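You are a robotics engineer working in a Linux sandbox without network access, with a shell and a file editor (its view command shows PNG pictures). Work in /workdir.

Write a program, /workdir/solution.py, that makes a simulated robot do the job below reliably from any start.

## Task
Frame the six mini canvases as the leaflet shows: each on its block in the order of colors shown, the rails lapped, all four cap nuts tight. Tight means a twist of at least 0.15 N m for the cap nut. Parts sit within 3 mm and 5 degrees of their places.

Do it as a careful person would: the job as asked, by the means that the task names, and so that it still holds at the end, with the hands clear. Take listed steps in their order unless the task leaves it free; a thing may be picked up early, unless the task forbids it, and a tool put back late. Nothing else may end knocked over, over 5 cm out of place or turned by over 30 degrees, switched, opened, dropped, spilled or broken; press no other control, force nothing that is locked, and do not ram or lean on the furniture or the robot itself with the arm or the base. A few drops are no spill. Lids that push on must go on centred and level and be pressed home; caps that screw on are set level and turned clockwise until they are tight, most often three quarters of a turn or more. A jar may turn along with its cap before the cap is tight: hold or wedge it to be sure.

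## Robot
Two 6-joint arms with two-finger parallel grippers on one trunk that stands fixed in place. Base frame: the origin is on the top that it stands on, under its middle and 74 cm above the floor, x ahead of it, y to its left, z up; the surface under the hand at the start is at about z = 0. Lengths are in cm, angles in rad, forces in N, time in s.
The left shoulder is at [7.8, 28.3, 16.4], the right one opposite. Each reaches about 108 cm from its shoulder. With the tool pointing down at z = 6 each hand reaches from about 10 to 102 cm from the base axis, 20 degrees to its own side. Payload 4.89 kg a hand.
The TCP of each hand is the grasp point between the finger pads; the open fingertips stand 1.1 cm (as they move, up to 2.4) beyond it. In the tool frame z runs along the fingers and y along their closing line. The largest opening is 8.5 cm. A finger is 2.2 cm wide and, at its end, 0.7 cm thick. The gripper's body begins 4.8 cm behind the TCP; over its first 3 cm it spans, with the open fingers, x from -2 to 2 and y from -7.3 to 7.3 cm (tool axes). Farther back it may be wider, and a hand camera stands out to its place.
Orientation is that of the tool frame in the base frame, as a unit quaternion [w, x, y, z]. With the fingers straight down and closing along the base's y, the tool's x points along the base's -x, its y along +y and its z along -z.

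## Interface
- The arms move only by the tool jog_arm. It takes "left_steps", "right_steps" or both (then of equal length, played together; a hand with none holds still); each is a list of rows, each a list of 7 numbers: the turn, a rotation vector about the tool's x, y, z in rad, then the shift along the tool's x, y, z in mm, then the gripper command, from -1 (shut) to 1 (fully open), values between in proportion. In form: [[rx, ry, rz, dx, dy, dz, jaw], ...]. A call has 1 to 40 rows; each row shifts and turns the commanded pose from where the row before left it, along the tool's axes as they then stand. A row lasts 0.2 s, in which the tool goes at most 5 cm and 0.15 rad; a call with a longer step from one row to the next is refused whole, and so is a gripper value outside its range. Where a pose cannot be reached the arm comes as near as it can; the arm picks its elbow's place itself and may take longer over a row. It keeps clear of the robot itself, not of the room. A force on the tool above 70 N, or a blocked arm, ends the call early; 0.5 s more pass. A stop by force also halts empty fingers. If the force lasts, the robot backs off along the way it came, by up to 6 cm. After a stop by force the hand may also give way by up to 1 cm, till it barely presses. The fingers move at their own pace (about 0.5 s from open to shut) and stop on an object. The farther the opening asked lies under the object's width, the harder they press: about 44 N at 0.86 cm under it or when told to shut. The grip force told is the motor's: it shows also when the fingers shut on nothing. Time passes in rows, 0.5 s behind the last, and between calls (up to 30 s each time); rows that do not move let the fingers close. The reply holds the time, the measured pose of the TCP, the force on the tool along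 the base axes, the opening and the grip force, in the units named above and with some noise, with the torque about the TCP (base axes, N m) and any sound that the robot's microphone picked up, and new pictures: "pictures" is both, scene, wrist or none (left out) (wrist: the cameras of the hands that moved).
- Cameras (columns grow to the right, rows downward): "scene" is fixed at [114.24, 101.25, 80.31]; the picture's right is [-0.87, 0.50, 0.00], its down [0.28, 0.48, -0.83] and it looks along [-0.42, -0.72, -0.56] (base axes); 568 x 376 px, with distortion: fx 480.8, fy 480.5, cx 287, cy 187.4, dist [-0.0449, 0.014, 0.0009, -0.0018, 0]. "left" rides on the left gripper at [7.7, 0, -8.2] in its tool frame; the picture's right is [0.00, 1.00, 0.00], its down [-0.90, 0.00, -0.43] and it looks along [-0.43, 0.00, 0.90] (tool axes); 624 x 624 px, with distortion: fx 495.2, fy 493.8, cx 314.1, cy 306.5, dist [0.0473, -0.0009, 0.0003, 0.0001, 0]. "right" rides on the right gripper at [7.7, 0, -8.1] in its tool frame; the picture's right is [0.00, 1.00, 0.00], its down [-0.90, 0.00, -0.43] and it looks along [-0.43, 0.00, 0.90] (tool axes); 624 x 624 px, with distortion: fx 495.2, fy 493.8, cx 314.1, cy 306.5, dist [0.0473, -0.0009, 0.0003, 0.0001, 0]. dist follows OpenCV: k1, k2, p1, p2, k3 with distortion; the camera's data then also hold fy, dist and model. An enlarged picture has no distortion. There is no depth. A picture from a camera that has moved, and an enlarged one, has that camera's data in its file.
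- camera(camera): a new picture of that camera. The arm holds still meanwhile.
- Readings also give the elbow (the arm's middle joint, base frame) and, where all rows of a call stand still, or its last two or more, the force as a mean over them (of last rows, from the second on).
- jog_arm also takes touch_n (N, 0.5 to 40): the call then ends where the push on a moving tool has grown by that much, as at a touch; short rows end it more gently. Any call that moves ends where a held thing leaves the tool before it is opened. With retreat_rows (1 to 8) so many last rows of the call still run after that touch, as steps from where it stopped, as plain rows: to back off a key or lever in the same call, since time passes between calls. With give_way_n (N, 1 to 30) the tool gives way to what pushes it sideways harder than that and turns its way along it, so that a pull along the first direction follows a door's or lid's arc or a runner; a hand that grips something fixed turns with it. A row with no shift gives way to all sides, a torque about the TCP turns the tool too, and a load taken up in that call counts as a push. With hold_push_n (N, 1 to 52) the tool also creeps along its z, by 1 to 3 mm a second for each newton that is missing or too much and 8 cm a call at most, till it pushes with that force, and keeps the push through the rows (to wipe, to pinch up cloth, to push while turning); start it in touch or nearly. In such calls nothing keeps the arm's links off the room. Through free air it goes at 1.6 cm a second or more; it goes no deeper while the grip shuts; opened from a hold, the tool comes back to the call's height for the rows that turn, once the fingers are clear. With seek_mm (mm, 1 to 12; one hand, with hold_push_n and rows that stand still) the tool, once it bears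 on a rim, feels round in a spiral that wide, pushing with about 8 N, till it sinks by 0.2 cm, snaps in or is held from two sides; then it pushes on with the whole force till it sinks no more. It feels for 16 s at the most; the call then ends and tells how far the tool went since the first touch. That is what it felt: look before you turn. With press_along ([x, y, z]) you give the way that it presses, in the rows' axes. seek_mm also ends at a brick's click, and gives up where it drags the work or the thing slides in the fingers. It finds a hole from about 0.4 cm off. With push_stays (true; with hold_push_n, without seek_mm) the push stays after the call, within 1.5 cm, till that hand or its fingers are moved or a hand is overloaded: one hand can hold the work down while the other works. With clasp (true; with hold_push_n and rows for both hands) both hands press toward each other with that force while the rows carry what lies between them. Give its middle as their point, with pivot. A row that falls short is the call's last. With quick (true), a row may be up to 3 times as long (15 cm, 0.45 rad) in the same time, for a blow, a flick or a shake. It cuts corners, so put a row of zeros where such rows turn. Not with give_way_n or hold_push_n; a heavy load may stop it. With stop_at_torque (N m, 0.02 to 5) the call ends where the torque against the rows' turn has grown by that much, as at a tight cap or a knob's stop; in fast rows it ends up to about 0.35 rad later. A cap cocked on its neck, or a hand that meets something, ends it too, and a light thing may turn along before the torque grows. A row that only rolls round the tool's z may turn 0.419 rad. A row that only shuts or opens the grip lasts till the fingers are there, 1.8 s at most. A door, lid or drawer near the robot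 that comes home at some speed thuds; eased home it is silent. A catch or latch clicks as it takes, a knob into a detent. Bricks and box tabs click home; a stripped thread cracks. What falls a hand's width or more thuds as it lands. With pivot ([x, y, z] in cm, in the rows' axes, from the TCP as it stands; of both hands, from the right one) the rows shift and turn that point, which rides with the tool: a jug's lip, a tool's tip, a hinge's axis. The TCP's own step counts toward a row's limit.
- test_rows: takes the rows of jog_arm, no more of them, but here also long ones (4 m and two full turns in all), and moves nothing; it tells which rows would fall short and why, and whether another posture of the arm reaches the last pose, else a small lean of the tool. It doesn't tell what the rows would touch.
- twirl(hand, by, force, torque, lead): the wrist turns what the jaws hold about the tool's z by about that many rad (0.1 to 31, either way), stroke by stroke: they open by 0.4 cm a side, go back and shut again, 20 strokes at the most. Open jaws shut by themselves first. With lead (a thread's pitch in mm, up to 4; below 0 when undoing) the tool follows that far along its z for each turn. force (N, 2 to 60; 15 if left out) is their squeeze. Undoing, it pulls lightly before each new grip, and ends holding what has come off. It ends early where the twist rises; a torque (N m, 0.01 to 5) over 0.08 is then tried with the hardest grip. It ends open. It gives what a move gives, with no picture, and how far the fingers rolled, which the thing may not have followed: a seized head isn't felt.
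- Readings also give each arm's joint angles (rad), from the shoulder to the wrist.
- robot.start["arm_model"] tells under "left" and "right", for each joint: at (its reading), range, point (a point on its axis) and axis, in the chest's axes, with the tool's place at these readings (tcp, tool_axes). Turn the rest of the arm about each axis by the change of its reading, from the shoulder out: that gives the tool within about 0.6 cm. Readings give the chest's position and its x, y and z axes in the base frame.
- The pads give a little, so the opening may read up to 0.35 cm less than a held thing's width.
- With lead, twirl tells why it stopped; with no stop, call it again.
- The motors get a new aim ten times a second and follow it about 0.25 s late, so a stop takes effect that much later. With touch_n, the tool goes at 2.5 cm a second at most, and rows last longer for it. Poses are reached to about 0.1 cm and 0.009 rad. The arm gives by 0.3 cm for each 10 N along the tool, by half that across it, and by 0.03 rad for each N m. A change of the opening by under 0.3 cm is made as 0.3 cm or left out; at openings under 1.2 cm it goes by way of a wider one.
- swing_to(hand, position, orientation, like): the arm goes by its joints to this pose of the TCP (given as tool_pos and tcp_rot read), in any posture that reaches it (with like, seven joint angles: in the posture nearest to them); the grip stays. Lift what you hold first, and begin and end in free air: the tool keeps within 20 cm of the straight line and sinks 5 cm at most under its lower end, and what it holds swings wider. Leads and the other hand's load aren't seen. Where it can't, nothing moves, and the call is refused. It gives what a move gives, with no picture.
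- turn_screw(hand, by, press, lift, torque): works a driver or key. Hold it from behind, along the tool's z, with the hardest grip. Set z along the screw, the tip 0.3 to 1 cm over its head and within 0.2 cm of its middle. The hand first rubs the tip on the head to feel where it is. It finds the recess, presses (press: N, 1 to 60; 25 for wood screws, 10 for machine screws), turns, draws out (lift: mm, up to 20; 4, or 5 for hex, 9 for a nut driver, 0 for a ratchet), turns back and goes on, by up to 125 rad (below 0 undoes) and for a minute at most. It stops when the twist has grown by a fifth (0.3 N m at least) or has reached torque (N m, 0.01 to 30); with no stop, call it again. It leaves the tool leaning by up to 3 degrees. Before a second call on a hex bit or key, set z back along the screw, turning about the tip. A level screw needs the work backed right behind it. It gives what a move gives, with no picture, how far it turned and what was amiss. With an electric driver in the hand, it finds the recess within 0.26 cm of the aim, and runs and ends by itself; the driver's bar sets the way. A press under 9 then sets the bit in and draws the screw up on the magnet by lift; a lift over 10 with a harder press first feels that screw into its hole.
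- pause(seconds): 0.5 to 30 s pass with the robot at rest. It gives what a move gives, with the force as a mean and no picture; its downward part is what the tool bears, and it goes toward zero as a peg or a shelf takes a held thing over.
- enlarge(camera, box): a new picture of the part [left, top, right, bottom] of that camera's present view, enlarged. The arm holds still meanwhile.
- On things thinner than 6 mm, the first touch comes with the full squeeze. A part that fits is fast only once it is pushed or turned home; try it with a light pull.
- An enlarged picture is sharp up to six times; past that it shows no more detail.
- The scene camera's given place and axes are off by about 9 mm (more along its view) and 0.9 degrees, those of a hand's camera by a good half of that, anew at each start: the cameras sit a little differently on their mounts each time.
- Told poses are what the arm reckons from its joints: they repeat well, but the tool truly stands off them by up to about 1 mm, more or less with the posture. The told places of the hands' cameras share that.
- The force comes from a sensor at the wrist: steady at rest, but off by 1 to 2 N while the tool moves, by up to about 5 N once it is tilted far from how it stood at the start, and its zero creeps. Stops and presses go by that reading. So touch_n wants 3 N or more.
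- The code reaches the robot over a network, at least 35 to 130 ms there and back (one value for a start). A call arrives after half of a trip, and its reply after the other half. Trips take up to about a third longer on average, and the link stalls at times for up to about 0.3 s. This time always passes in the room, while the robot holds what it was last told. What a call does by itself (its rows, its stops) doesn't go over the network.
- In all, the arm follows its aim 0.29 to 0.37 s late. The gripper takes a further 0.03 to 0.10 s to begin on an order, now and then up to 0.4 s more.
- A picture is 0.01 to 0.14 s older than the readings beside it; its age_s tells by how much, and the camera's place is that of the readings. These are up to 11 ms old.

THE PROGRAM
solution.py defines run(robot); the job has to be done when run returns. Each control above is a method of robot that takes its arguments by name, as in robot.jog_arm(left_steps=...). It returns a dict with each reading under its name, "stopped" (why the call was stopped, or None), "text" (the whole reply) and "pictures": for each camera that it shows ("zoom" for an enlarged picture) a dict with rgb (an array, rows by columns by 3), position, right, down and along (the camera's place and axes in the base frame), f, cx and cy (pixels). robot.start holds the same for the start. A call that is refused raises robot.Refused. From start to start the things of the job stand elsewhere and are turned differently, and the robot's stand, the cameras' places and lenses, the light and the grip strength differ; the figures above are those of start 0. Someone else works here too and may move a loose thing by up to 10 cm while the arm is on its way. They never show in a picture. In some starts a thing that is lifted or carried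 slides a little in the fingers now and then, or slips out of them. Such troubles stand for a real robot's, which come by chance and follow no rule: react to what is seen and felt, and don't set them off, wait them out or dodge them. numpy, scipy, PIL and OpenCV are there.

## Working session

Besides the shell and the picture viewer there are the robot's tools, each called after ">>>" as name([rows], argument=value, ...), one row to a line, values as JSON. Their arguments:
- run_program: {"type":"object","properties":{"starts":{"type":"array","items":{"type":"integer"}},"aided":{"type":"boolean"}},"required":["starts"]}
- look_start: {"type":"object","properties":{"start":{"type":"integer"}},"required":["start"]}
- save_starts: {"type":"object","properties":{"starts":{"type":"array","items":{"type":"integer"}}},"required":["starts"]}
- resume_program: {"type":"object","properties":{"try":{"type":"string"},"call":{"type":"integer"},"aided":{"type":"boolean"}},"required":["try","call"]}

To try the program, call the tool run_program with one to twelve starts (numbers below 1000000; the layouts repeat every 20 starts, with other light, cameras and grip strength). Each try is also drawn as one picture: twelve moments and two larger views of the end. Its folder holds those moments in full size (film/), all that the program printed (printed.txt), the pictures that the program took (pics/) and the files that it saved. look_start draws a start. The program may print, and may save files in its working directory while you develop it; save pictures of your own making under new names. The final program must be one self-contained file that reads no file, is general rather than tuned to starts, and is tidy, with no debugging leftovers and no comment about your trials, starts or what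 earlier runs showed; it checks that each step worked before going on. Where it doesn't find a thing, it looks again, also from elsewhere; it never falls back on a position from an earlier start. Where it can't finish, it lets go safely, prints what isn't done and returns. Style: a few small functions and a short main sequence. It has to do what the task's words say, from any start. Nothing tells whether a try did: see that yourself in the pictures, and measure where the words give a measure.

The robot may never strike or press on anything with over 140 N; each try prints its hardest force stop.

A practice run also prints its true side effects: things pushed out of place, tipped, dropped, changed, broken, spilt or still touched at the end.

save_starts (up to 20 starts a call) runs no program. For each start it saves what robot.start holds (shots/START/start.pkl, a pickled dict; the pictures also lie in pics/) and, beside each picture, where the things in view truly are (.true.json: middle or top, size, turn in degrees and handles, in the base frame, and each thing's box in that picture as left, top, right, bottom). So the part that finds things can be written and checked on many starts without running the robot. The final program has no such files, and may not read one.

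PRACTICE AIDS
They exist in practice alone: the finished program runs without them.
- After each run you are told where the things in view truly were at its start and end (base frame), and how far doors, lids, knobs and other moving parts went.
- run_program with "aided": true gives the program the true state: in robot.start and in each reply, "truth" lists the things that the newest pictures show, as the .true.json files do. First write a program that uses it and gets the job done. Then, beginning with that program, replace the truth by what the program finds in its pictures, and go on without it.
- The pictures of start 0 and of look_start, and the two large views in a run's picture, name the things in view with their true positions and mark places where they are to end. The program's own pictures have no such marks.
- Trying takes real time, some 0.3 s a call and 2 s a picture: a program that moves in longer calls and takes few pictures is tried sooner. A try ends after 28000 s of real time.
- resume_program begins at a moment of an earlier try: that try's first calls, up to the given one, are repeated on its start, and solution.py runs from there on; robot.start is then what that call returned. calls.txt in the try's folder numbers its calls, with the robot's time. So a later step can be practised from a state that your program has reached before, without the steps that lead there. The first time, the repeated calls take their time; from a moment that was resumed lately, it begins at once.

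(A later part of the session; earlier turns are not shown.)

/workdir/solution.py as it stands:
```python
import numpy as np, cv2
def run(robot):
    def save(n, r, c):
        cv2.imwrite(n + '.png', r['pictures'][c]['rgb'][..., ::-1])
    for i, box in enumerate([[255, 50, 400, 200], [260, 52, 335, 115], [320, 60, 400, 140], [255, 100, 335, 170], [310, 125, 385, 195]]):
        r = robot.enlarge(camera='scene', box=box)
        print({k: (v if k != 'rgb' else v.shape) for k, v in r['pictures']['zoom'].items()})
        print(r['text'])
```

View /workdir/dev/v.png

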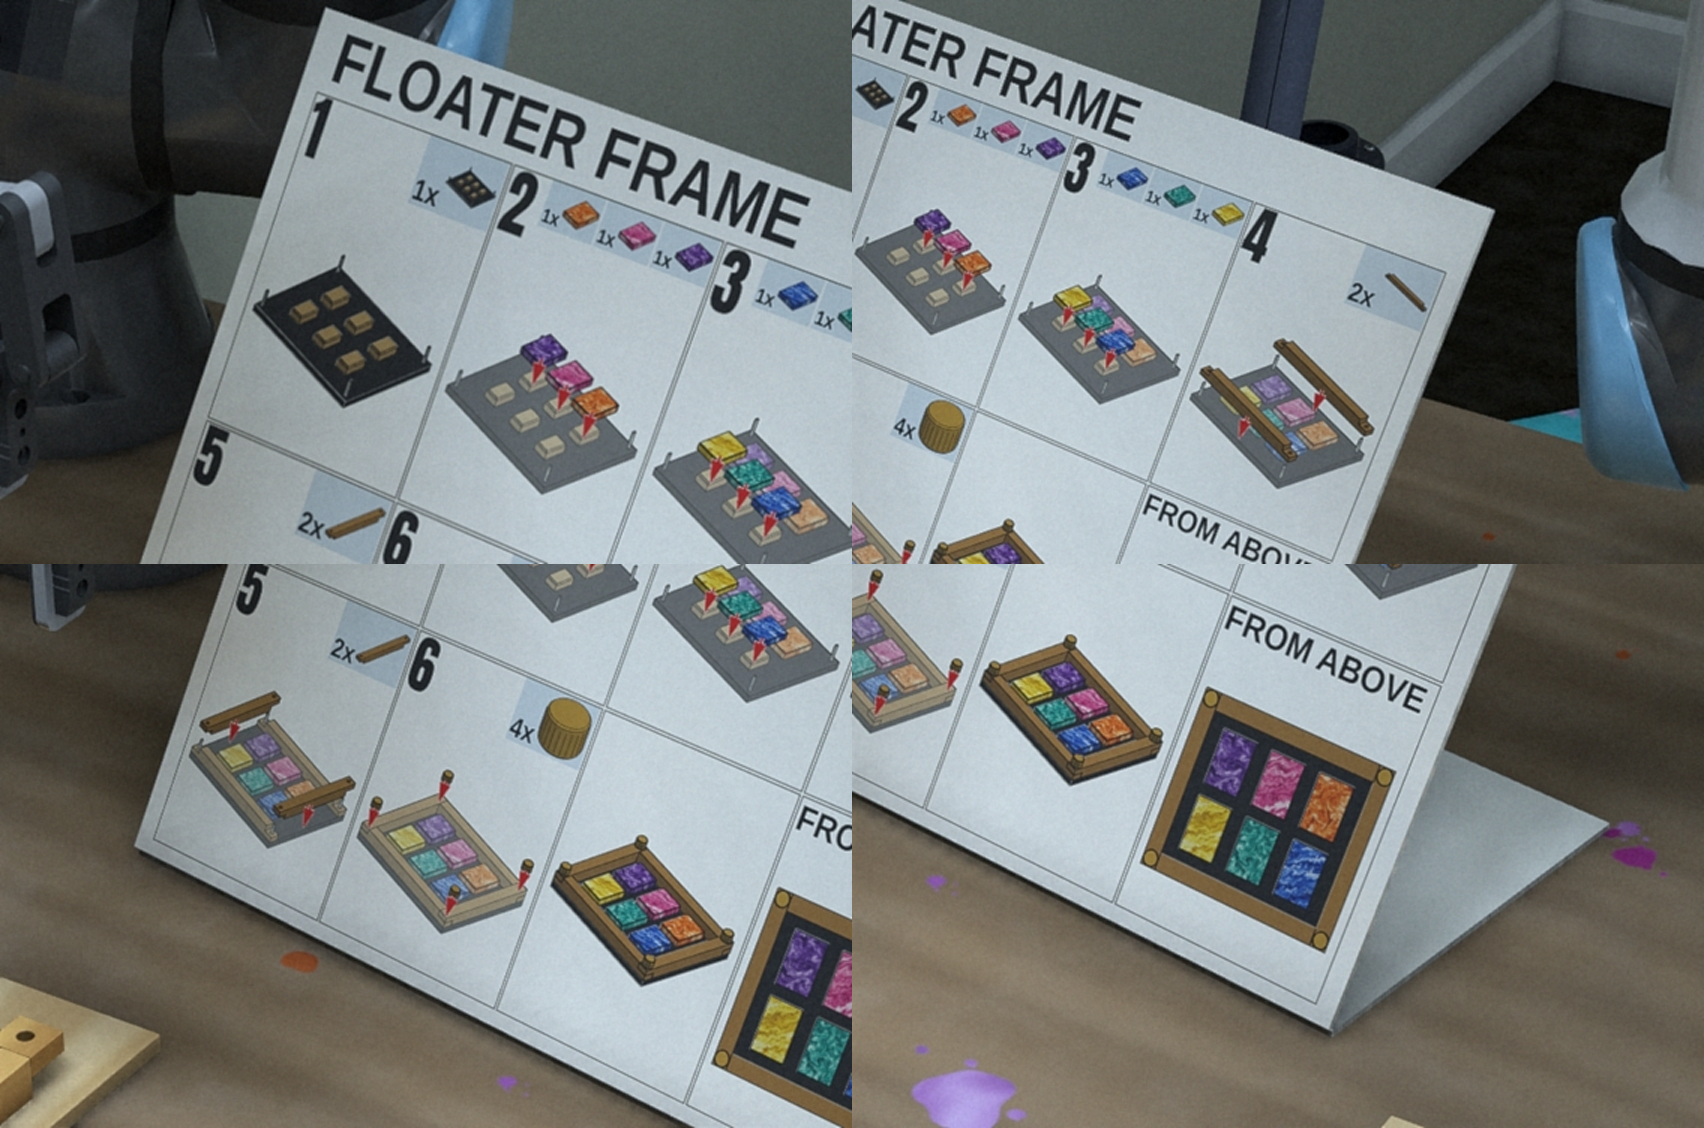

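```bash
cd /workdir; cat > dev/lib0.py <<'EOF'
import numpy as np, cv2, pickle
from scipy.spatial.transform import Rotation as Rot
np.set_printoptions(precision=3, suppress=True, linewidth=160)
DOWN = np.diag([-1.0, 1.0, -1.0])
def rz(a): return Rot.from_rotvec([0, 0, a]).as_matrix()
def down(yaw=0.0, pitch=0.0, roll=0.0):
    return rz(np.radians(yaw)) @ DOWN @ Rot.from_euler('y', pitch, degrees=True).as_matrix() @ Rot.from_euler('x', roll, degrees=True).as_matrix()
class Hand:
    def __init__(s, robot, name):
        s.robot, s.name, s.jaw = robot, name, 1.0
        s.read(robot.start); s.cp, s.cR = s.p.copy(), s.R.copy()
    def read(s, r):
        s.r = r
        s.p = np.array(r[s.name + '_tool_pos'], float)
        q = r[s.name + '_tcp_rot']; s.R = Rot.from_quat([*q[1:], q[0]]).as_matrix()
        s.w = r[s.name + '_gripper_width']; s.F = np.array(r[s.name + '_wrist_force'])
        return r
    def rows(s, p, R, step=4.0, jaw=None):
        p = np.array(p, float)
        rv = Rot.from_matrix(s.cR.T @ R).as_rotvec()
        n = int(max(1, np.ceil(np.linalg.norm(p - s.cp) / step), np.ceil(np.linalg.norm(rv) / 0.14)))
        out = []
        for i in range(n):
            Ri = s.cR @ Rot.from_rotvec(rv * i / n).as_matrix()
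            out.append([*map(float, rv / n), *map(float, Ri.T @ (p - s.cp) / n * 10), float(s.jaw)])
        return out
    def go(s, p, R=None, step=4.0, width=None, **kw):
        if width is not None: s.jaw = float(np.clip(width / 8.5 * 2 - 1, -1, 1))
        R = s.cR if R is None else R
        rows = s.rows(p, R, step)
        for i in range(0, len(rows), 40):
            r = s.read(s.robot.jog_arm(**{s.name + '_steps': rows[i:i + 40]}, **kw))
        if r['stopped']: s.cp, s.cR = s.p.copy(), s.R.copy()
        else: s.cp, s.cR = np.array(p, float), R
        print(s.name, 'go', np.array(p, float), '->', s.p, 'drot', Rot.from_matrix(R.T @ s.R).as_rotvec(), 'w', s.w, 'F', s.F, 't', r['time'], r['stopped'] or '')
        return r
    def look(s): return s.robot.camera(camera=s.name)
    def zoom(s, pt, half):
        pic = s.look()['pictures'][s.name]
        u = proj(pic, pt)
        return s.robot.enlarge(camera=s.name, box=[int(u[0] - half), int(u[1] - half), int(u[0] + half), int(u[1] + half)])
def proj(pic, P):
    d = np.array(P, float) - pic['position']
    return np.array([pic['cx'] + pic['f'] * d @ pic['right'] / (d @ pic['along']), pic['cy'] + pic['f'] * d @ pic['down'] / (d @ pic['along'])])
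EOF
cat > dev/t1.py <<'EOF'
def run(robot):
    print(robot.start['truth'])
    L, R = Hand(robot, 'left'), Hand(robot, 'right')
    # start 0
    R.go([56.8, 1.0, 22], down(0), pictures='wrist')
    R.go([60, 1.0, 16], down(0, -20), pictures='wrist')
    R.go([68.0, 12.0, 8], down(0), pictures='wrist')
    R.go([64.0, 5.0, 6], down(0), pictures='wrist')
    R.go([70.0, -21.0, 7], down(0), pictures='wrist')
    R.go([47.0, -23.0, 7], down(0), pictures='wrist')
    R.go([55.0, -23.0, 20], down(0), pictures='wrist')
    L.go([74.9, 38.8, 7], down(0), pictures='wrist')
    L.go([70, 28, 6], down(0), width=0, pictures='wrist')
    L.go([58, 28, 6], down(0), width=2.0, pictures='wrist')
    L.go([58, 28, 12], down(90), width=2.0, pictures='both')
    print(L.r['text'])
    print(L.r.keys())
    print(L.r['truth'])
    pic = L.r['pictures']['scene']
    for yaw, w in ((30, 8.5), (-60, 8.5), (-60, 2)):
        L.go([58, 28, 12], down(yaw), width=w)
        u = proj(pic, [58, 28, 22])
        robot.enlarge(camera='scene', box=[int(u[0] - 100), int(u[1] - 66), int(u[0] + 100), int(u[1] + 66)])
EOF
cat dev/lib0.py dev/t1.py > solution.py
cat > dev/mont.py <<'EOF'
import sys, cv2, numpy as np, glob
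def mont(files, out='dev/v.png', cols=3, size=None):
    ims = [cv2.imread(f) if isinstance(f, str) else f for f in files]
    if size: ims = [cv2.resize(i, (size, int(size * i.shape[0] / i.shape[1])), interpolation=cv2.INTER_AREA if size < i.shape[1] else cv2.INTER_CUBIC) for i in ims]
    H = max(i.shape[0] for i in ims); W = max(i.shape[1] for i in ims)
    rows = (len(ims) + cols - 1) // cols
    M = np.zeros((H * rows, W * cols, 3), np.uint8)
    for k, i in enumerate(ims):
        y, x = k // cols * H, k % cols * W
        M[y:y + i.shape[0], x:x + i.shape[1]] = i
        if isinstance(files[k], str): cv2.putText(M, files[k].split('/')[-1], (x + 3, y + 14), 0, 0.45, (0, 255, 255), 1)
    cv2.imwrite(out, M)
if __name__ == '__main__':
    mont(sys.argv[3:], cols=int(sys.argv[1]), size=int(sys.argv[2]) or None)
EOF
```

```text
(no output)
```

>>> run_program(starts=[0], aided=true)

```text
start 0: the program ran to its end; ended at 28 s after 17 calls; force stops 0; side effects: none; picture: runs/003_start0/film.png
truly, at the start (base frame, cm): frame backboard middle [56.8, 1.0, 2.2], turned -174.0 degrees; long rail middle [59.2, -36.6, 1.9], turned -176.0 degrees; short rail middle [59.8, -30.7, 1.9], turned -176.0 degrees; long rail middle [58.4, -25.0, 1.9], turned -176.0 degrees; short rail middle [59.0, -19.2, 1.9], turned -176.0 degrees; purple mini canvas middle [49.5, 31.0, 1.5], turned 90.0 degrees; pink mini canvas middle [58.4, 41.4, 1.5], turned 8.0 degrees; orange mini canvas middle [49.5, 22.5, 1.5], turned 90.0 degrees; yellow mini canvas middle [57.9, 22.3, 1.5], turned -157.0 degrees; teal mini canvas middle [49.5, 39.5, 1.5], turned 90.0 degrees; blue mini canvas middle [57.6, 31.5, 1.5], turned 3.0 degrees; cap nut middle [69.5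, 22.3, 1.6], turned 90.0 degrees; cap nut middle [65.8, 28.3, 1.6], turned 125.0 degrees; cap nut middle [71.0, 30.1, 1.6], turned 101.0 degrees; cap nut middle [74.9, 38.8, 1.0], turned 91.0 degrees; parts board middle [58.6, -27.9, 0.5], turned 94.0 degrees
truly, at the end (base frame, cm): frame backboard middle [56.8, 1.0, 2.2], turned -174.0 degrees; long rail middle [59.2, -36.6, 1.9], turned -176.0 degrees; short rail middle [59.8, -30.7, 1.9], turned -176.0 degrees; long rail middle [58.4, -25.0, 1.9], turned -176.0 degrees; short rail middle [59.0, -19.2, 1.9], turned -176.0 degrees; purple mini canvas middle [49.5, 31.0, 1.5], turned 90.0 degrees; pink mini canvas middle [58.4, 41.4, 1.5], turned 8.0 degrees; orange mini canvas middle [49.5, 22.5, 1.5], turned 90.0 degrees; yellow mini canvas middle [57.9, 22.3, 1.5], turned -157.0 degrees; teal mini canvas middle [49.5, 39.5, 1.5], turned 90.0 degrees; blue mini canvas middle [57.6, 31.5, 1.5], turned 3.0 degrees; cap nut middle [69.5, 22.3, 1.6], turned 90.0 degrees; cap nut middle [65.8, 28.3, 1.6], turned 125.0 degrees; cap nut middle [71.0, 30.1, 1.6], turned 101.0 degrees; cap nut middle [74.9, 38.8, 1.0], turned 91.0 degrees; parts board middle [57.5, 31.0, 0.5], turned 90.0 degrees
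w a turn about the tool's z of", 'chest position', 'chest axes', 'truth', 'pictures'])
[{'name': 'frame backboard', 'centre': [56.8, 1.0, 2.2], 'size': [27.4, 22.6, 4.3], 'yaw': -174.0, 'tilt': 0, 'foot_top_z': [0.0, 4.3]}, {'name': 'long rail', 'centre': [59.2, -36.6, 1.9], 'size': [27.4, 2.2, 2.0], 'yaw': -176.0, 'tilt': 0, 'foot_top_z': [0.9, 2.9]}, {'name': 'short rail', 'centre': [59.8, -30.7, 1.9], 'size': [22.6, 2.2, 2.0], 'yaw': -176.0, 'tilt': 0, 'foot_top_z': [0.9, 2.9]}, {'name': 'long rail', 'centre': [58.4, -25.0, 1.9], 'size': [27.4, 2.2, 2.0], 'yaw': -176.0, 'tilt': 0, 'foot_top_z': [0.9, 2.9]}, {'name': 'short rail', 'centre': [59.0, -19.2, 1.9], 'size': [22.6, 2.2, 2.0], 'yaw': -176.0, 'tilt': 0, 'foot_top_z': [0.9, 2.9]}, {'name': 'purple mini canvas', 'centre': [49.5, 31.0, 1.5], 'size': [5.0, 7.0, 1.2], 'yaw': 90.0, 'tilt': 0, 'foot_top_z': [0.9, 2.1]}, {'name': 'pink mini canvas', 'centre': [58.4, 41.4, 1.5], 'size': [5.0, 7.0, 1.2], 'yaw': 8.0, 'tilt': 0, 'foot_top_z': [0.9, 2.1]}, {'name': 'orange mini canvas', 'centre': [49.5, 22.5, 1.5], 'size': [5.0, 7.0, 1.2], 'yaw': 90.0, 'tilt': 0, 'foot_top_z': [0.9, 2.1]}, {'name': 'yellow mini canvas', 'centre': [57.9, 22.3, 1.5], 'size': [5.0, 7.0, 1.2], 'yaw': -157.0, 'tilt': 0, 'foot_top_z': [0.9, 2.1]}, {'name': 'teal mini canvas', 'centre': [49.5, 39.5, 1.5], 'size': [5.0, 7.0, 1.2], 'yaw': 90.0, 'tilt': 0, 'foot_top_z': [0.9, 2.1]}, {'name': 'blue mini canvas', 'centre': [57.6, 31.5, 1.5], 'size': [5.0, 7.0, 1.2], 'yaw': 3.0, 'tilt': 0, 'foot_top_z': [0.9, 2.1]}, {'name': 'cap nut', 'centre': [69.5, 22.3, 1.6], 'size': [2.1, 2.0, 1.4], 'yaw': 90.0, 'tilt': 0, 'foot_top_z': [0.9, 2.3]}, {'name': 'cap nut', 'centre': [65.8, 28.3, 1.6], 'size': [2.1, 2.0, 1.4], 'yaw': 125.0, 'tilt': 0, 'foot_top_z': [0.9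, 2.3]}, {'name': 'cap nut', 'centre': [71.0, 30.1, 1.6], 'size': [2.1, 2.0, 1.4], 'yaw': 101.0, 'tilt': 0, 'foot_top_z': [0.9, 2.3]}, {'name': 'cap nut', 'centre': [74.9, 38.8, 1.0], 'size': [2.1, 2.0, 1.4], 'yaw': 91.0, 'tilt': 90, 'foot_top_z': [-0.4, 2.4]}, {'name': 'parts board', 'centre': [57.5, 31.0, 0.5], 'size': [24.0, 31.0, 0.9], 'yaw': 90.0, 'tilt': 0, 'foot_top_z': [0.0, 0.9]}]
left go [58. 28. 12.] -> [57.99 27.99 11.93] drot [0.004 0.001 0.002] w 8.48 F [ 0.4 -0.6 -0.6] t 22.7 
left go [58. 28. 12.] -> [58.   27.98 11.96] drot [0. 0. 0.] w 8.48 F [ 0.3 -0.4 -0.7] t 26.0 
left go [58. 28. 12.] -> [58.   27.98 11.97] drot [ 0.     0.    -0.002] w 2.0 F [ 0.2 -0.8 -0.9] t 27.5
```

```bash
cd /workdir; grep -v "^\[{" runs/003_start0/printed.txt | cut -c1-400; ls runs/003_start0/pics/*.png; python3 dev/mont.py 3 0 runs/003_start0/pics/00[1-6]_*.png
```

```text
right go [56.8  1.  22. ] -> [56.79  1.05 21.98] drot [ 0.004  0.002 -0.002] w 8.52 F [-0.5 -0.1 -0.2] t 1.6 
right go [60.  1. 16.] -> [59.97  0.98 15.95] drot [-0.002  0.001  0.   ] w 8.52 F [ 1.5 -1.3  0.1] t 2.9 
right go [68. 12.  8.] -> [68.01 11.98  8.  ] drot [0.002 0.    0.002] w 8.52 F [-0.1  0.1 -0.4] t 4.5 
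right go [64.  5.  6.] -> [64.02  5.03  6.  ] drot [-0.004 -0.002  0.002] w 8.52 F [ 0.1 -0.4 -0.3] t 5.9 
right go [ 70. -21.   7.] -> [ 70.02 -20.99   6.95] drot [-0.006  0.     0.002] w 8.52 F [-0.2  0.1  0.2] t 8.1 
right go [ 47. -23.   7.] -> [ 47.   -22.94   6.95] drot [-0.002 -0.004  0.002] w 8.52 F [ 0.1  0.1 -0.3] t 10.2 
right go [ 55. -23.  20.] -> [ 55.01 -22.96  19.91] drot [-0.002  0.     0.002] w 8.52 F [-0.2 -0.8 -0.2] t 11.8 
left go [74.9 38.8  7. ] -> [74.93 38.77  6.93] drot [0.    0.004 0.   ] w 8.52 F [-0.3 -0.5 -0.1] t 14.4 
left go [70. 28.  6.] -> [70.   27.99  5.98] drot [-0.002 -0.002  0.   ] w 0.0 F [ 0.9 -0.3 -0.5] t 15.8 
left go [58. 28.  6.] -> [58.02 28.03  5.94] drot [ 0.    -0.004  0.   ] w 2.0 F [-0.1  0.1 -0.1] t 17.1 
left go [58. 28. 12.] -> [57.98 27.99 11.93] drot [ 0.001  0.001 -0.003] w 2.0 F [-0.3  0.1 -1.1] t 20.3 
time: 20.3
left_tool_pos: [57.98, 27.99, 11.93]
left_tcp_rot: [0.0, 0.708, -0.706, 0.001]
left_wrist_force: [-0.3, 0.1, -1.1]
left_ft_torque: [-0.02, -0.05, -0.02]
left_gripper_width: 2.0
left_gripper_force: 0.1
left_joint angles: [0.01, 0.225, 0.0, 1.934, 2.161, 1.569, 1.583]
left_elbow: [15.51, 41.19, 57.79]
right_tool_pos: [55.03, -22.95, 19.9]
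right_tcp_rot: [0.001, 0.001, 1.0, 0.001]
right_wrist_force: [-0.3, -0.7, -0.3]
right_ft_torque: [0.12, -0.04, 0.0]
right_gripper_width: 8.52
right_gripper_force: 0.0
right_joint angles: [0.112, 0.105, 0.0, 1.847, 1.953, 1.569, 0.113]
right_elbow: [10.29, -40.79, 58.69]
left joints allow a turn about the tool's z of: [4.538, -1.396]
chest position: [-0.01, -0.01, 16.41]
chest axes: [[1.0, 0.0, 0.0], [0.0, 1.0, 0.0], [0.0, 0.0, 1.0]]
dict_keys(['stopped', 'text', 'time', 'left_tool_pos', 'left_tcp_rot', 'left_wrist_force', 'left_ft_torque', 'left_gripper_width', 'left_gripper_force', 'left_joint angles', 'left_elbow', 'right_tool_pos', 'right_tcp_rot', 'right_wrist_force', 'right_ft_torque', 'right_gripper_width', 'right_gripper_force', 'right_joint angles', 'right_elbow', "left joints allow a turn about the tool's z of", 'che
left go [58. 28. 12.] -> [57.99 27.99 11.93] drot [0.004 0.001 0.002] w 8.48 F [ 0.4 -0.6 -0.6] t 22.7 
left go [58. 28. 12.] -> [58.   27.98 11.96] drot [0. 0. 0.] w 8.48 F [ 0.3 -0.4 -0.7] t 26.0 
left go [58. 28. 12.] -> [58.   27.98 11.97] drot [ 0.     0.    -0.002] w 2.0 F [ 0.2 -0.8 -0.9] t 27.5 
runs/003_start0/pics/000_left.png
runs/003_start0/pics/000_right.png
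runs/003_start0/pics/000_scene.png
runs/003_start0/pics/001_right.png
runs/003_start0/pics/002_right.png
runs/003_start0/pics/003_right.png
runs/003_start0/pics/004_right.png
runs/003_start0/pics/006_right.png
runs/003_start0/pics/007_right.png
runs/003_start0/pics/008_right.png
runs/003_start0/pics/010_left.png
runs/003_start0/pics/011_left.png
runs/003_start0/pics/012_left.png
runs/003_start0/pics/014_left.png
runs/003_start0/pics/014_scene.png
runs/003_start0/pics/016_zoom.png
runs/003_start0/pics/019_zoom.png
runs/003_start0/pics/021_zoom.png
```

View /workdir/dev/v.png

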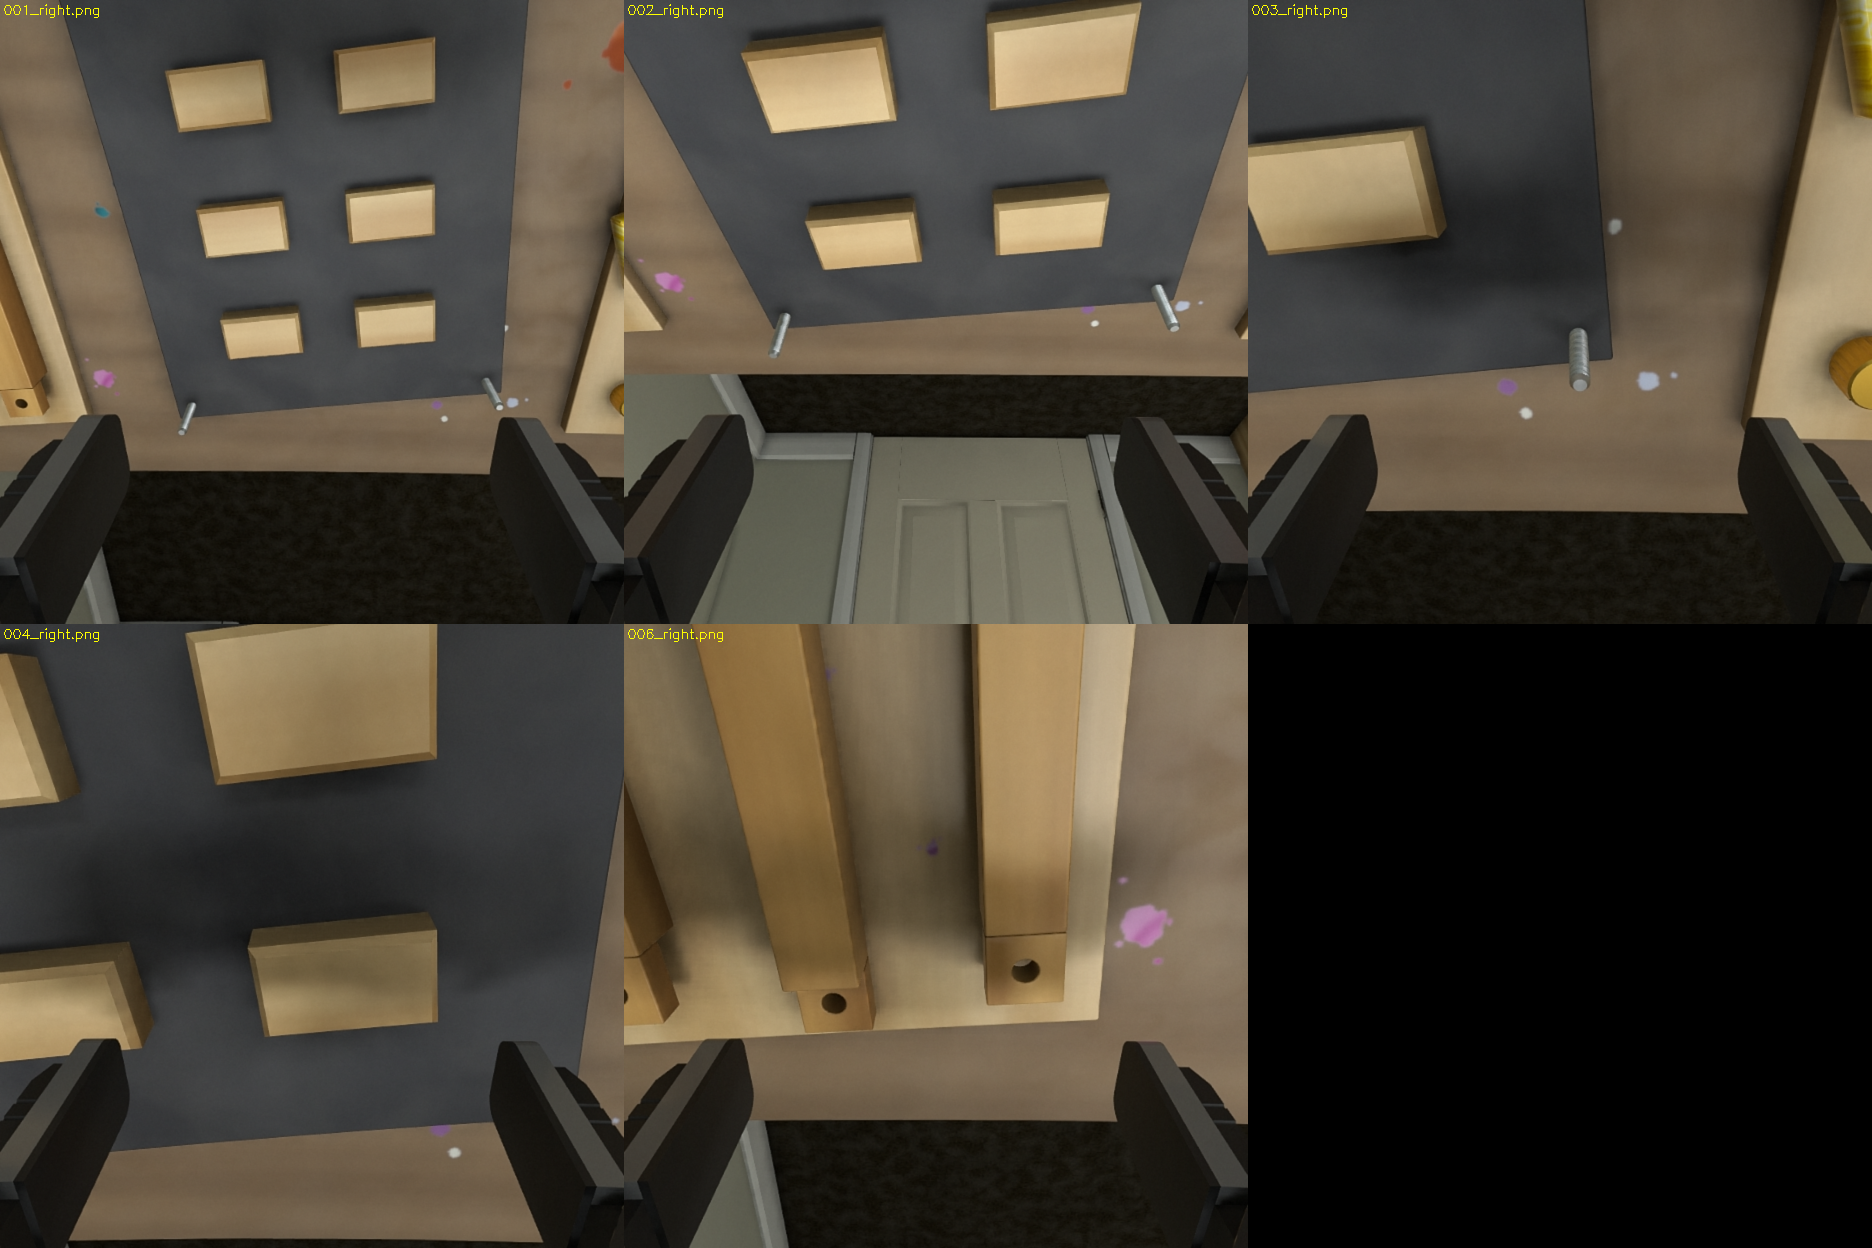

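```bash
cd /workdir; python3 dev/mont.py 3 560 runs/003_start0/pics/01[012]_*.png runs/003_start0/pics/*zoom.png
```

```text
(no output)
```

View /workdir/dev/v.png

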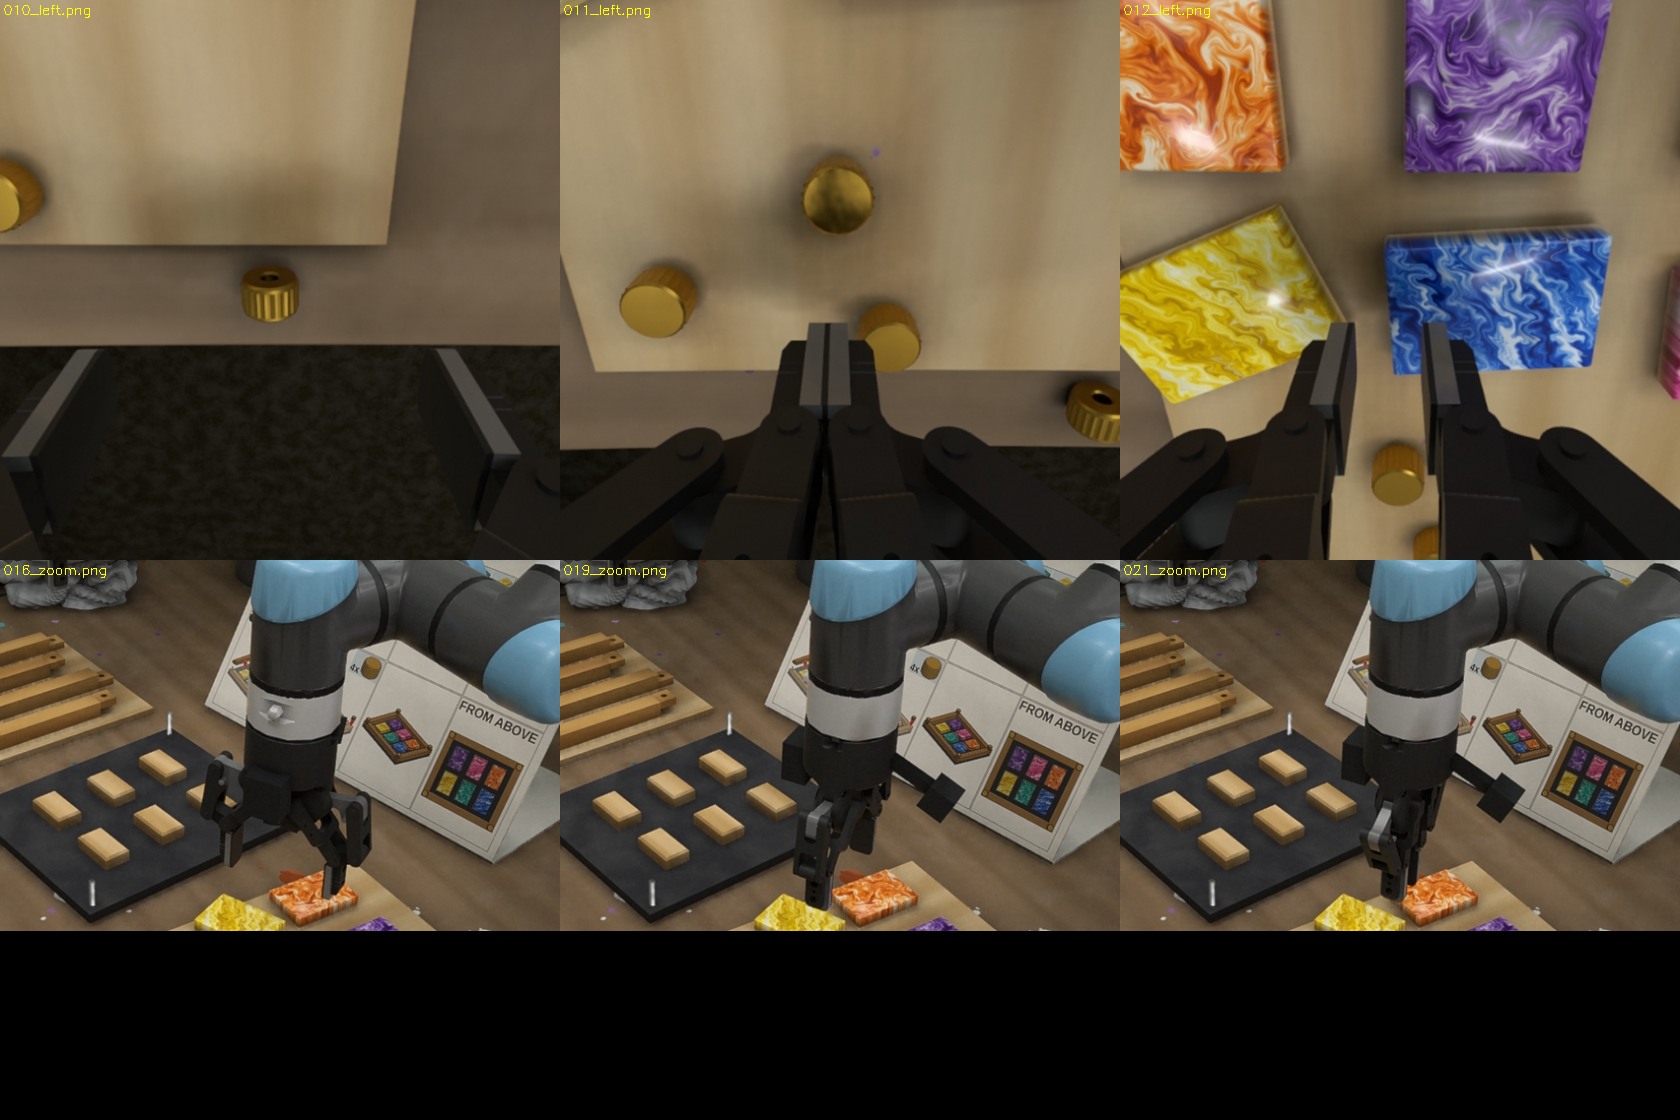

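View /workdir/runs/003_start0/film.png

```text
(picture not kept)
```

```bash
cd /workdir; cat > dev/t2.py <<'EOF'
def ext(w): return 1.1 + np.sqrt(5.75**2 - (w/2 - .55)**2) - 4.4
def aim(h, pt, dist, R, **kw):
    # camera axis through pt
    cam = np.array([7.7, 0, -8.2]); al = np.array([-0.431, 0, 0.902])
    return h.go(np.array(pt) - R @ (cam + al * dist), R, **kw)
def run(robot):
    L, R = Hand(robot, 'left'), Hand(robot, 'right')
    B = np.array([56.8, 1.0, 1.5])
    for yaw, pitch, roll, d in [(0, 15, 0, 38), (-80, 10, 0, 36), (-140, 10, 0, 36), (80, 10, 0, 36), (0, 25, 0, 26), (0, 0, 20, 30), (0, -10, -20, 30), (0,0,0,22)]:
        Rm = down(yaw, pitch, roll)
        if abs(yaw) == 80 and yaw > 0: aim(R, B, d, down(-30, 10))
        aim(R, B + Rm @ np.array([-0.1*d, 0, 0]), d, Rm, pictures='wrist')
    R.go([68.0, 12.0, 8], down(0)); R.zoom([68.2, 12.4, 3], 60)
    R.go([70.0, 12.0, 8], down(0, 25)); R.zoom([68.2, 12.4, 3], 60)
    R.go([70.0, -21.0, 9], down(0, 25)); R.zoom([70, -21, 2.5], 150)
    R.go([55, -15, 20], down(0), width=0, pictures='wrist')
    R.go([55, -15, 20], down(0), width=2.2, pictures='wrist')
    R.go([55, -15, 20], down(0), width=5, pictures='wrist')
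    # canvas
    L.go([49.5, 31, 10], down(0), width=6.2)
    L.go([49.5, 31, 1.2 + ext(5)], down(0), touch_n=5, pictures='wrist')
    L.go(L.cp, width=4.2, pictures='wrist')
    print(L.r['left_gripper_force'])
    L.go([49.5, 31, 12], pictures='wrist')
    Rm = Rot.from_rotvec([-np.radians(90), 0, 0]).as_matrix() @ down(0)
    L.go([60, 31, 25], down(0))
    L.go([60, 12, 25], Rm)
    Rr = Rot.from_rotvec([np.radians(70), 0, 0]).as_matrix() @ down(0)
    aim(R, [60, 10, 25], 27, Rr, pictures='wrist')
    R.zoom([60, 10, 25], 110)
    R.go([55, -20, 25], down(0))
    L.go([60, 31, 25], down(0))
    L.go([49.5, 31, 10])
    L.go([49.5, 31, 1.0 + ext(5)], touch_n=4)
    L.go(L.cp, width=6)
    L.go([49.5, 31, 10])
    L.go([74.9, 38.8, 9], down(0, -20)); L.zoom([74.9, 38.8, 1], 60)
    L.go([65.8, 28.3, 6], down(0, 0)); L.zoom([65.8, 28.3, 1.6], 70)
    L.go([65.8, 28.3, 6], down(0, 0), width=3.5)
    L.go([65.8, 28.3, 1.2 + ext(2)], down(0, 0), touch_n=5, pictures='wrist')
    L.go(L.cp, width=-1); print(L.r['left_gripper_force'])
    L.go([65.8, 28.3, 10], pictures='wrist')
    L.go([60, 31, 25], down(0))
    L.go([60, 12, 25], Rm)
    aim(R, [60, 10, 25], 22, Rr)
    R.zoom([60, 10, 25], 70)
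EOF
cat dev/lib0.py dev/t2.py > solution.py
```

```text
(no output)
```

>>> run_program(starts=[0])

```text
start 0: the program ran to its end; ended at 80 s after 51 calls; force stops 0; side effects: ff nut2 is still touched; picture: runs/004_start0/film.png
truly, at the start (base frame, cm): frame backboard middle [56.8, 1.0, 2.2], turned -174.0 degrees; long rail middle [59.2, -36.6, 1.9], turned -176.0 degrees; short rail middle [59.8, -30.7, 1.9], turned -176.0 degrees; long rail middle [58.4, -25.0, 1.9], turned -176.0 degrees; short rail middle [59.0, -19.2, 1.9], turned -176.0 degrees; purple mini canvas middle [49.5, 31.0, 1.5], turned 90.0 degrees; pink mini canvas middle [58.4, 41.4, 1.5], turned 8.0 degrees; orange mini canvas middle [49.5, 22.5, 1.5], turned 90.0 degrees; yellow mini canvas middle [57.9, 22.3, 1.5], turned -157.0 degrees; teal mini canvas middle [49.5, 39.5, 1.5], turned 90.0 degrees; blue mini canvas middle [57.6, 31.5, 1.5], turned 3.0 degrees; cap nut middle [69.5, 22.3, 1.6], turned 90.0 degrees; cap nut middle [65.8, 28.3, 1.6], turned 125.0 degrees; cap nut middle [71.0, 30.1, 1.6], turned 101.0 degrees; cap nut middle [74.9, 38.8, 1.0], turned 91.0 degrees; parts board middle [58.6, -27.9, 0.5], turned 94.0 degrees
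truly, at the end (base frame, cm): frame backboard middle [56.8, 1.0, 2.2], turned -174.0 degrees; long rail middle [59.2, -36.6, 1.9], turned -176.0 degrees; short rail middle [59.8, -30.7, 1.9], turned -176.0 degrees; long rail middle [58.4, -25.0, 1.9], turned -176.0 degrees; short rail middle [59.0, -19.2, 1.9], turned -176.0 degrees; purple mini canvas middle [49.5, 31.0, 1.5], turned 90.0 degrees; pink mini canvas middle [58.4, 41.4, 1.5], turned 8.0 degrees; orange mini canvas middle [49.5, 22.5, 1.5], turned 90.0 degrees; yellow mini canvas middle [57.9, 22.3, 1.5], turned -157.0 degrees; teal mini canvas middle [49.5, 39.5, 1.5], turned 90.0 degrees; blue mini canvas middle [57.6, 31.5, 1.5], turned 3.0 degrees; cap nut middle [69.5, 22.3, 1.6], turned 90.0 degrees; cap nut middle [60.0, 10.1, 25.1], turned 180.0 degrees; cap nut middle [71.0, 30.1, 1.6], turned 101.0 degrees; cap nut middle [74.9, 38.8, 1.0], turned 91.0 degrees; parts board middle [57.5, 31.0, 0.5], turned 90.0 degrees
.  10. ] -> [49.44 30.97 10.04] drot [0. 0. 0.] w 6.24 F [ 0.4 -0.3  0.3] t 34.4 
left go [49.5   31.     3.309] -> [49.48 30.98  3.34] drot [0. 0. 0.] w 6.24 F [ 0.1 -0.3 -0.1] t 37.8 
left go [49.5   31.     3.309] -> [49.48 30.98  3.34] drot [0. 0. 0.] w 5.0 F [-0.2 -0.2  0. ] t 39.0 
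34.9
left go [49.5 31.  12. ] -> [49.46 30.98 12.05] drot [0. 0. 0.] w 5.0 F [ 0.4 -0.4 -0.5] t 40.4 
left go [60. 31. 25.] -> [59.96 30.93 25.  ] drot [0.    0.002 0.   ] w 5.0 F [-0.3 -0.4 -0.5] t 42.2 
left go [60. 12. 25.] -> [59.98 12.01 25.04] drot [-0.003 -0.001  0.001] w 5.0 F [ 0.5 -0.3 -3.4] t 45.5 
right go [56.063 -5.18  30.525] -> [56.18 -5.23 30.44] drot [ 0.004 -0.003  0.   ] w 5.0 F [ 2.8  1.2 -4.6] t 48.0 
right go [ 55. -20.  25.] -> [ 55.07 -20.11  24.97] drot [-0.002  0.     0.002] w 5.0 F [ 0.2 -0.4  0.2] t 50.9 
left go [60. 31. 25.] -> [59.96 31.   25.  ] drot [-0.004 -0.004 -0.004] w 5.0 F [ 0.2 -0.5  0.1] t 54.2 
left go [49.5 31.  10. ] -> [49.44 31.01 10.05] drot [-0.004 -0.004 -0.004] w 5.0 F [-0.1  0.   0.2] t 56.0 
left go [49.5   31.     3.109] -> [49.5  30.99  3.34] drot [-0.004 -0.002 -0.004] w 5.0 F [0.6 0.2 1.1] t 59.7 stopped in row 2 (left hand): the force on the tool changed by as much as was asked; the commanded pose now lies on the row's line, as far along as the tool got
left go [49.5  30.99  3.34] -> [49.5  30.99  3.33] drot [0. 0. 0.] w 6.0 F [0.5 0.  0.4] t 60.9 
left go [49.5 31.  10. ] -> [49.45 31.    9.99] drot [ 0.    -0.002 -0.   ] w 6.0 F [-0.2 -0.4 -0.1] t 62.0 
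left go [74.9 38.8  9. ] -> [74.94 38.72  8.9 ] drot [0.004 0.007 0.001] w 6.0 F [-0.3 -0.3  0.9] t 64.2 
left go [65.8 28.3  6. ] -> [65.8  28.24  6.04] drot [0.002 0.    0.004] w 6.0 F [ 0.3  0.4 -0.4] t 66.1 
left go [65.8 28.3  6. ] -> [65.79 28.26  6.03] drot [0.002 0.002 0.004] w 3.52 F [ 0.3  0.3 -0.8] t 67.5 
left go [65.8   28.3    3.632] -> [65.78 28.28  3.62] drot [0.002 0.002 0.004] w 3.52 F [0.8 0.  0.3] t 69.2 
left go [65.8   28.3    3.632] -> [65.78 28.28  3.63] drot [0.002 0.002 0.004] w 2.08 F [0.7 0.1 0.9] t 70.4 
43.3
left go [65.8 28.3 10. ] -> [65.78 28.28  9.99] drot [0.002 0.002 0.004] w 2.08 F [ 0.4 -0.1 -1. ] t 71.6 
left go [60. 31. 25.] -> [59.96 31.11 24.98] drot [0.002 0.002 0.004] w 2.08 F [ 0.3 -0.8 -0.9] t 73.4 
left go [60. 12. 25.] -> [59.93 12.08 25.09] drot [ 0.003  0.004 -0.001] w 2.08 F [ 0.2 -0.9 -3.4] t 76.8 
right go [58.218 -0.942 28.982] -> [58.3  -0.99 28.94] drot [ 0.004 -0.005  0.004] w 5.0 F [ 3.   1.6 -4.4] t 79.3
```

```bash
cd /workdir; ls runs/004_start0/pics/*.png | xargs -n1 basename | tr '\n' ' '; python3 dev/mont.py 4 420 runs/004_start0/pics/*zoom.png runs/004_start0/pics/001_right.png
```

```text
000_left.png 000_right.png 000_scene.png 001_right.png 002_right.png 003_right.png 006_right.png 008_right.png 009_right.png 010_right.png 012_right.png 014_right.png 015_zoom.png 017_right.png 018_zoom.png 021_right.png 022_zoom.png 023_right.png 024_right.png 025_right.png 028_left.png 029_left.png 030_left.png 035_right.png 036_right.png 037_zoom.png 048_left.png 049_zoom.png 051_left.png 052_zoom.png 055_left.png 057_left.png 063_right.png 064_zoom.png 
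```

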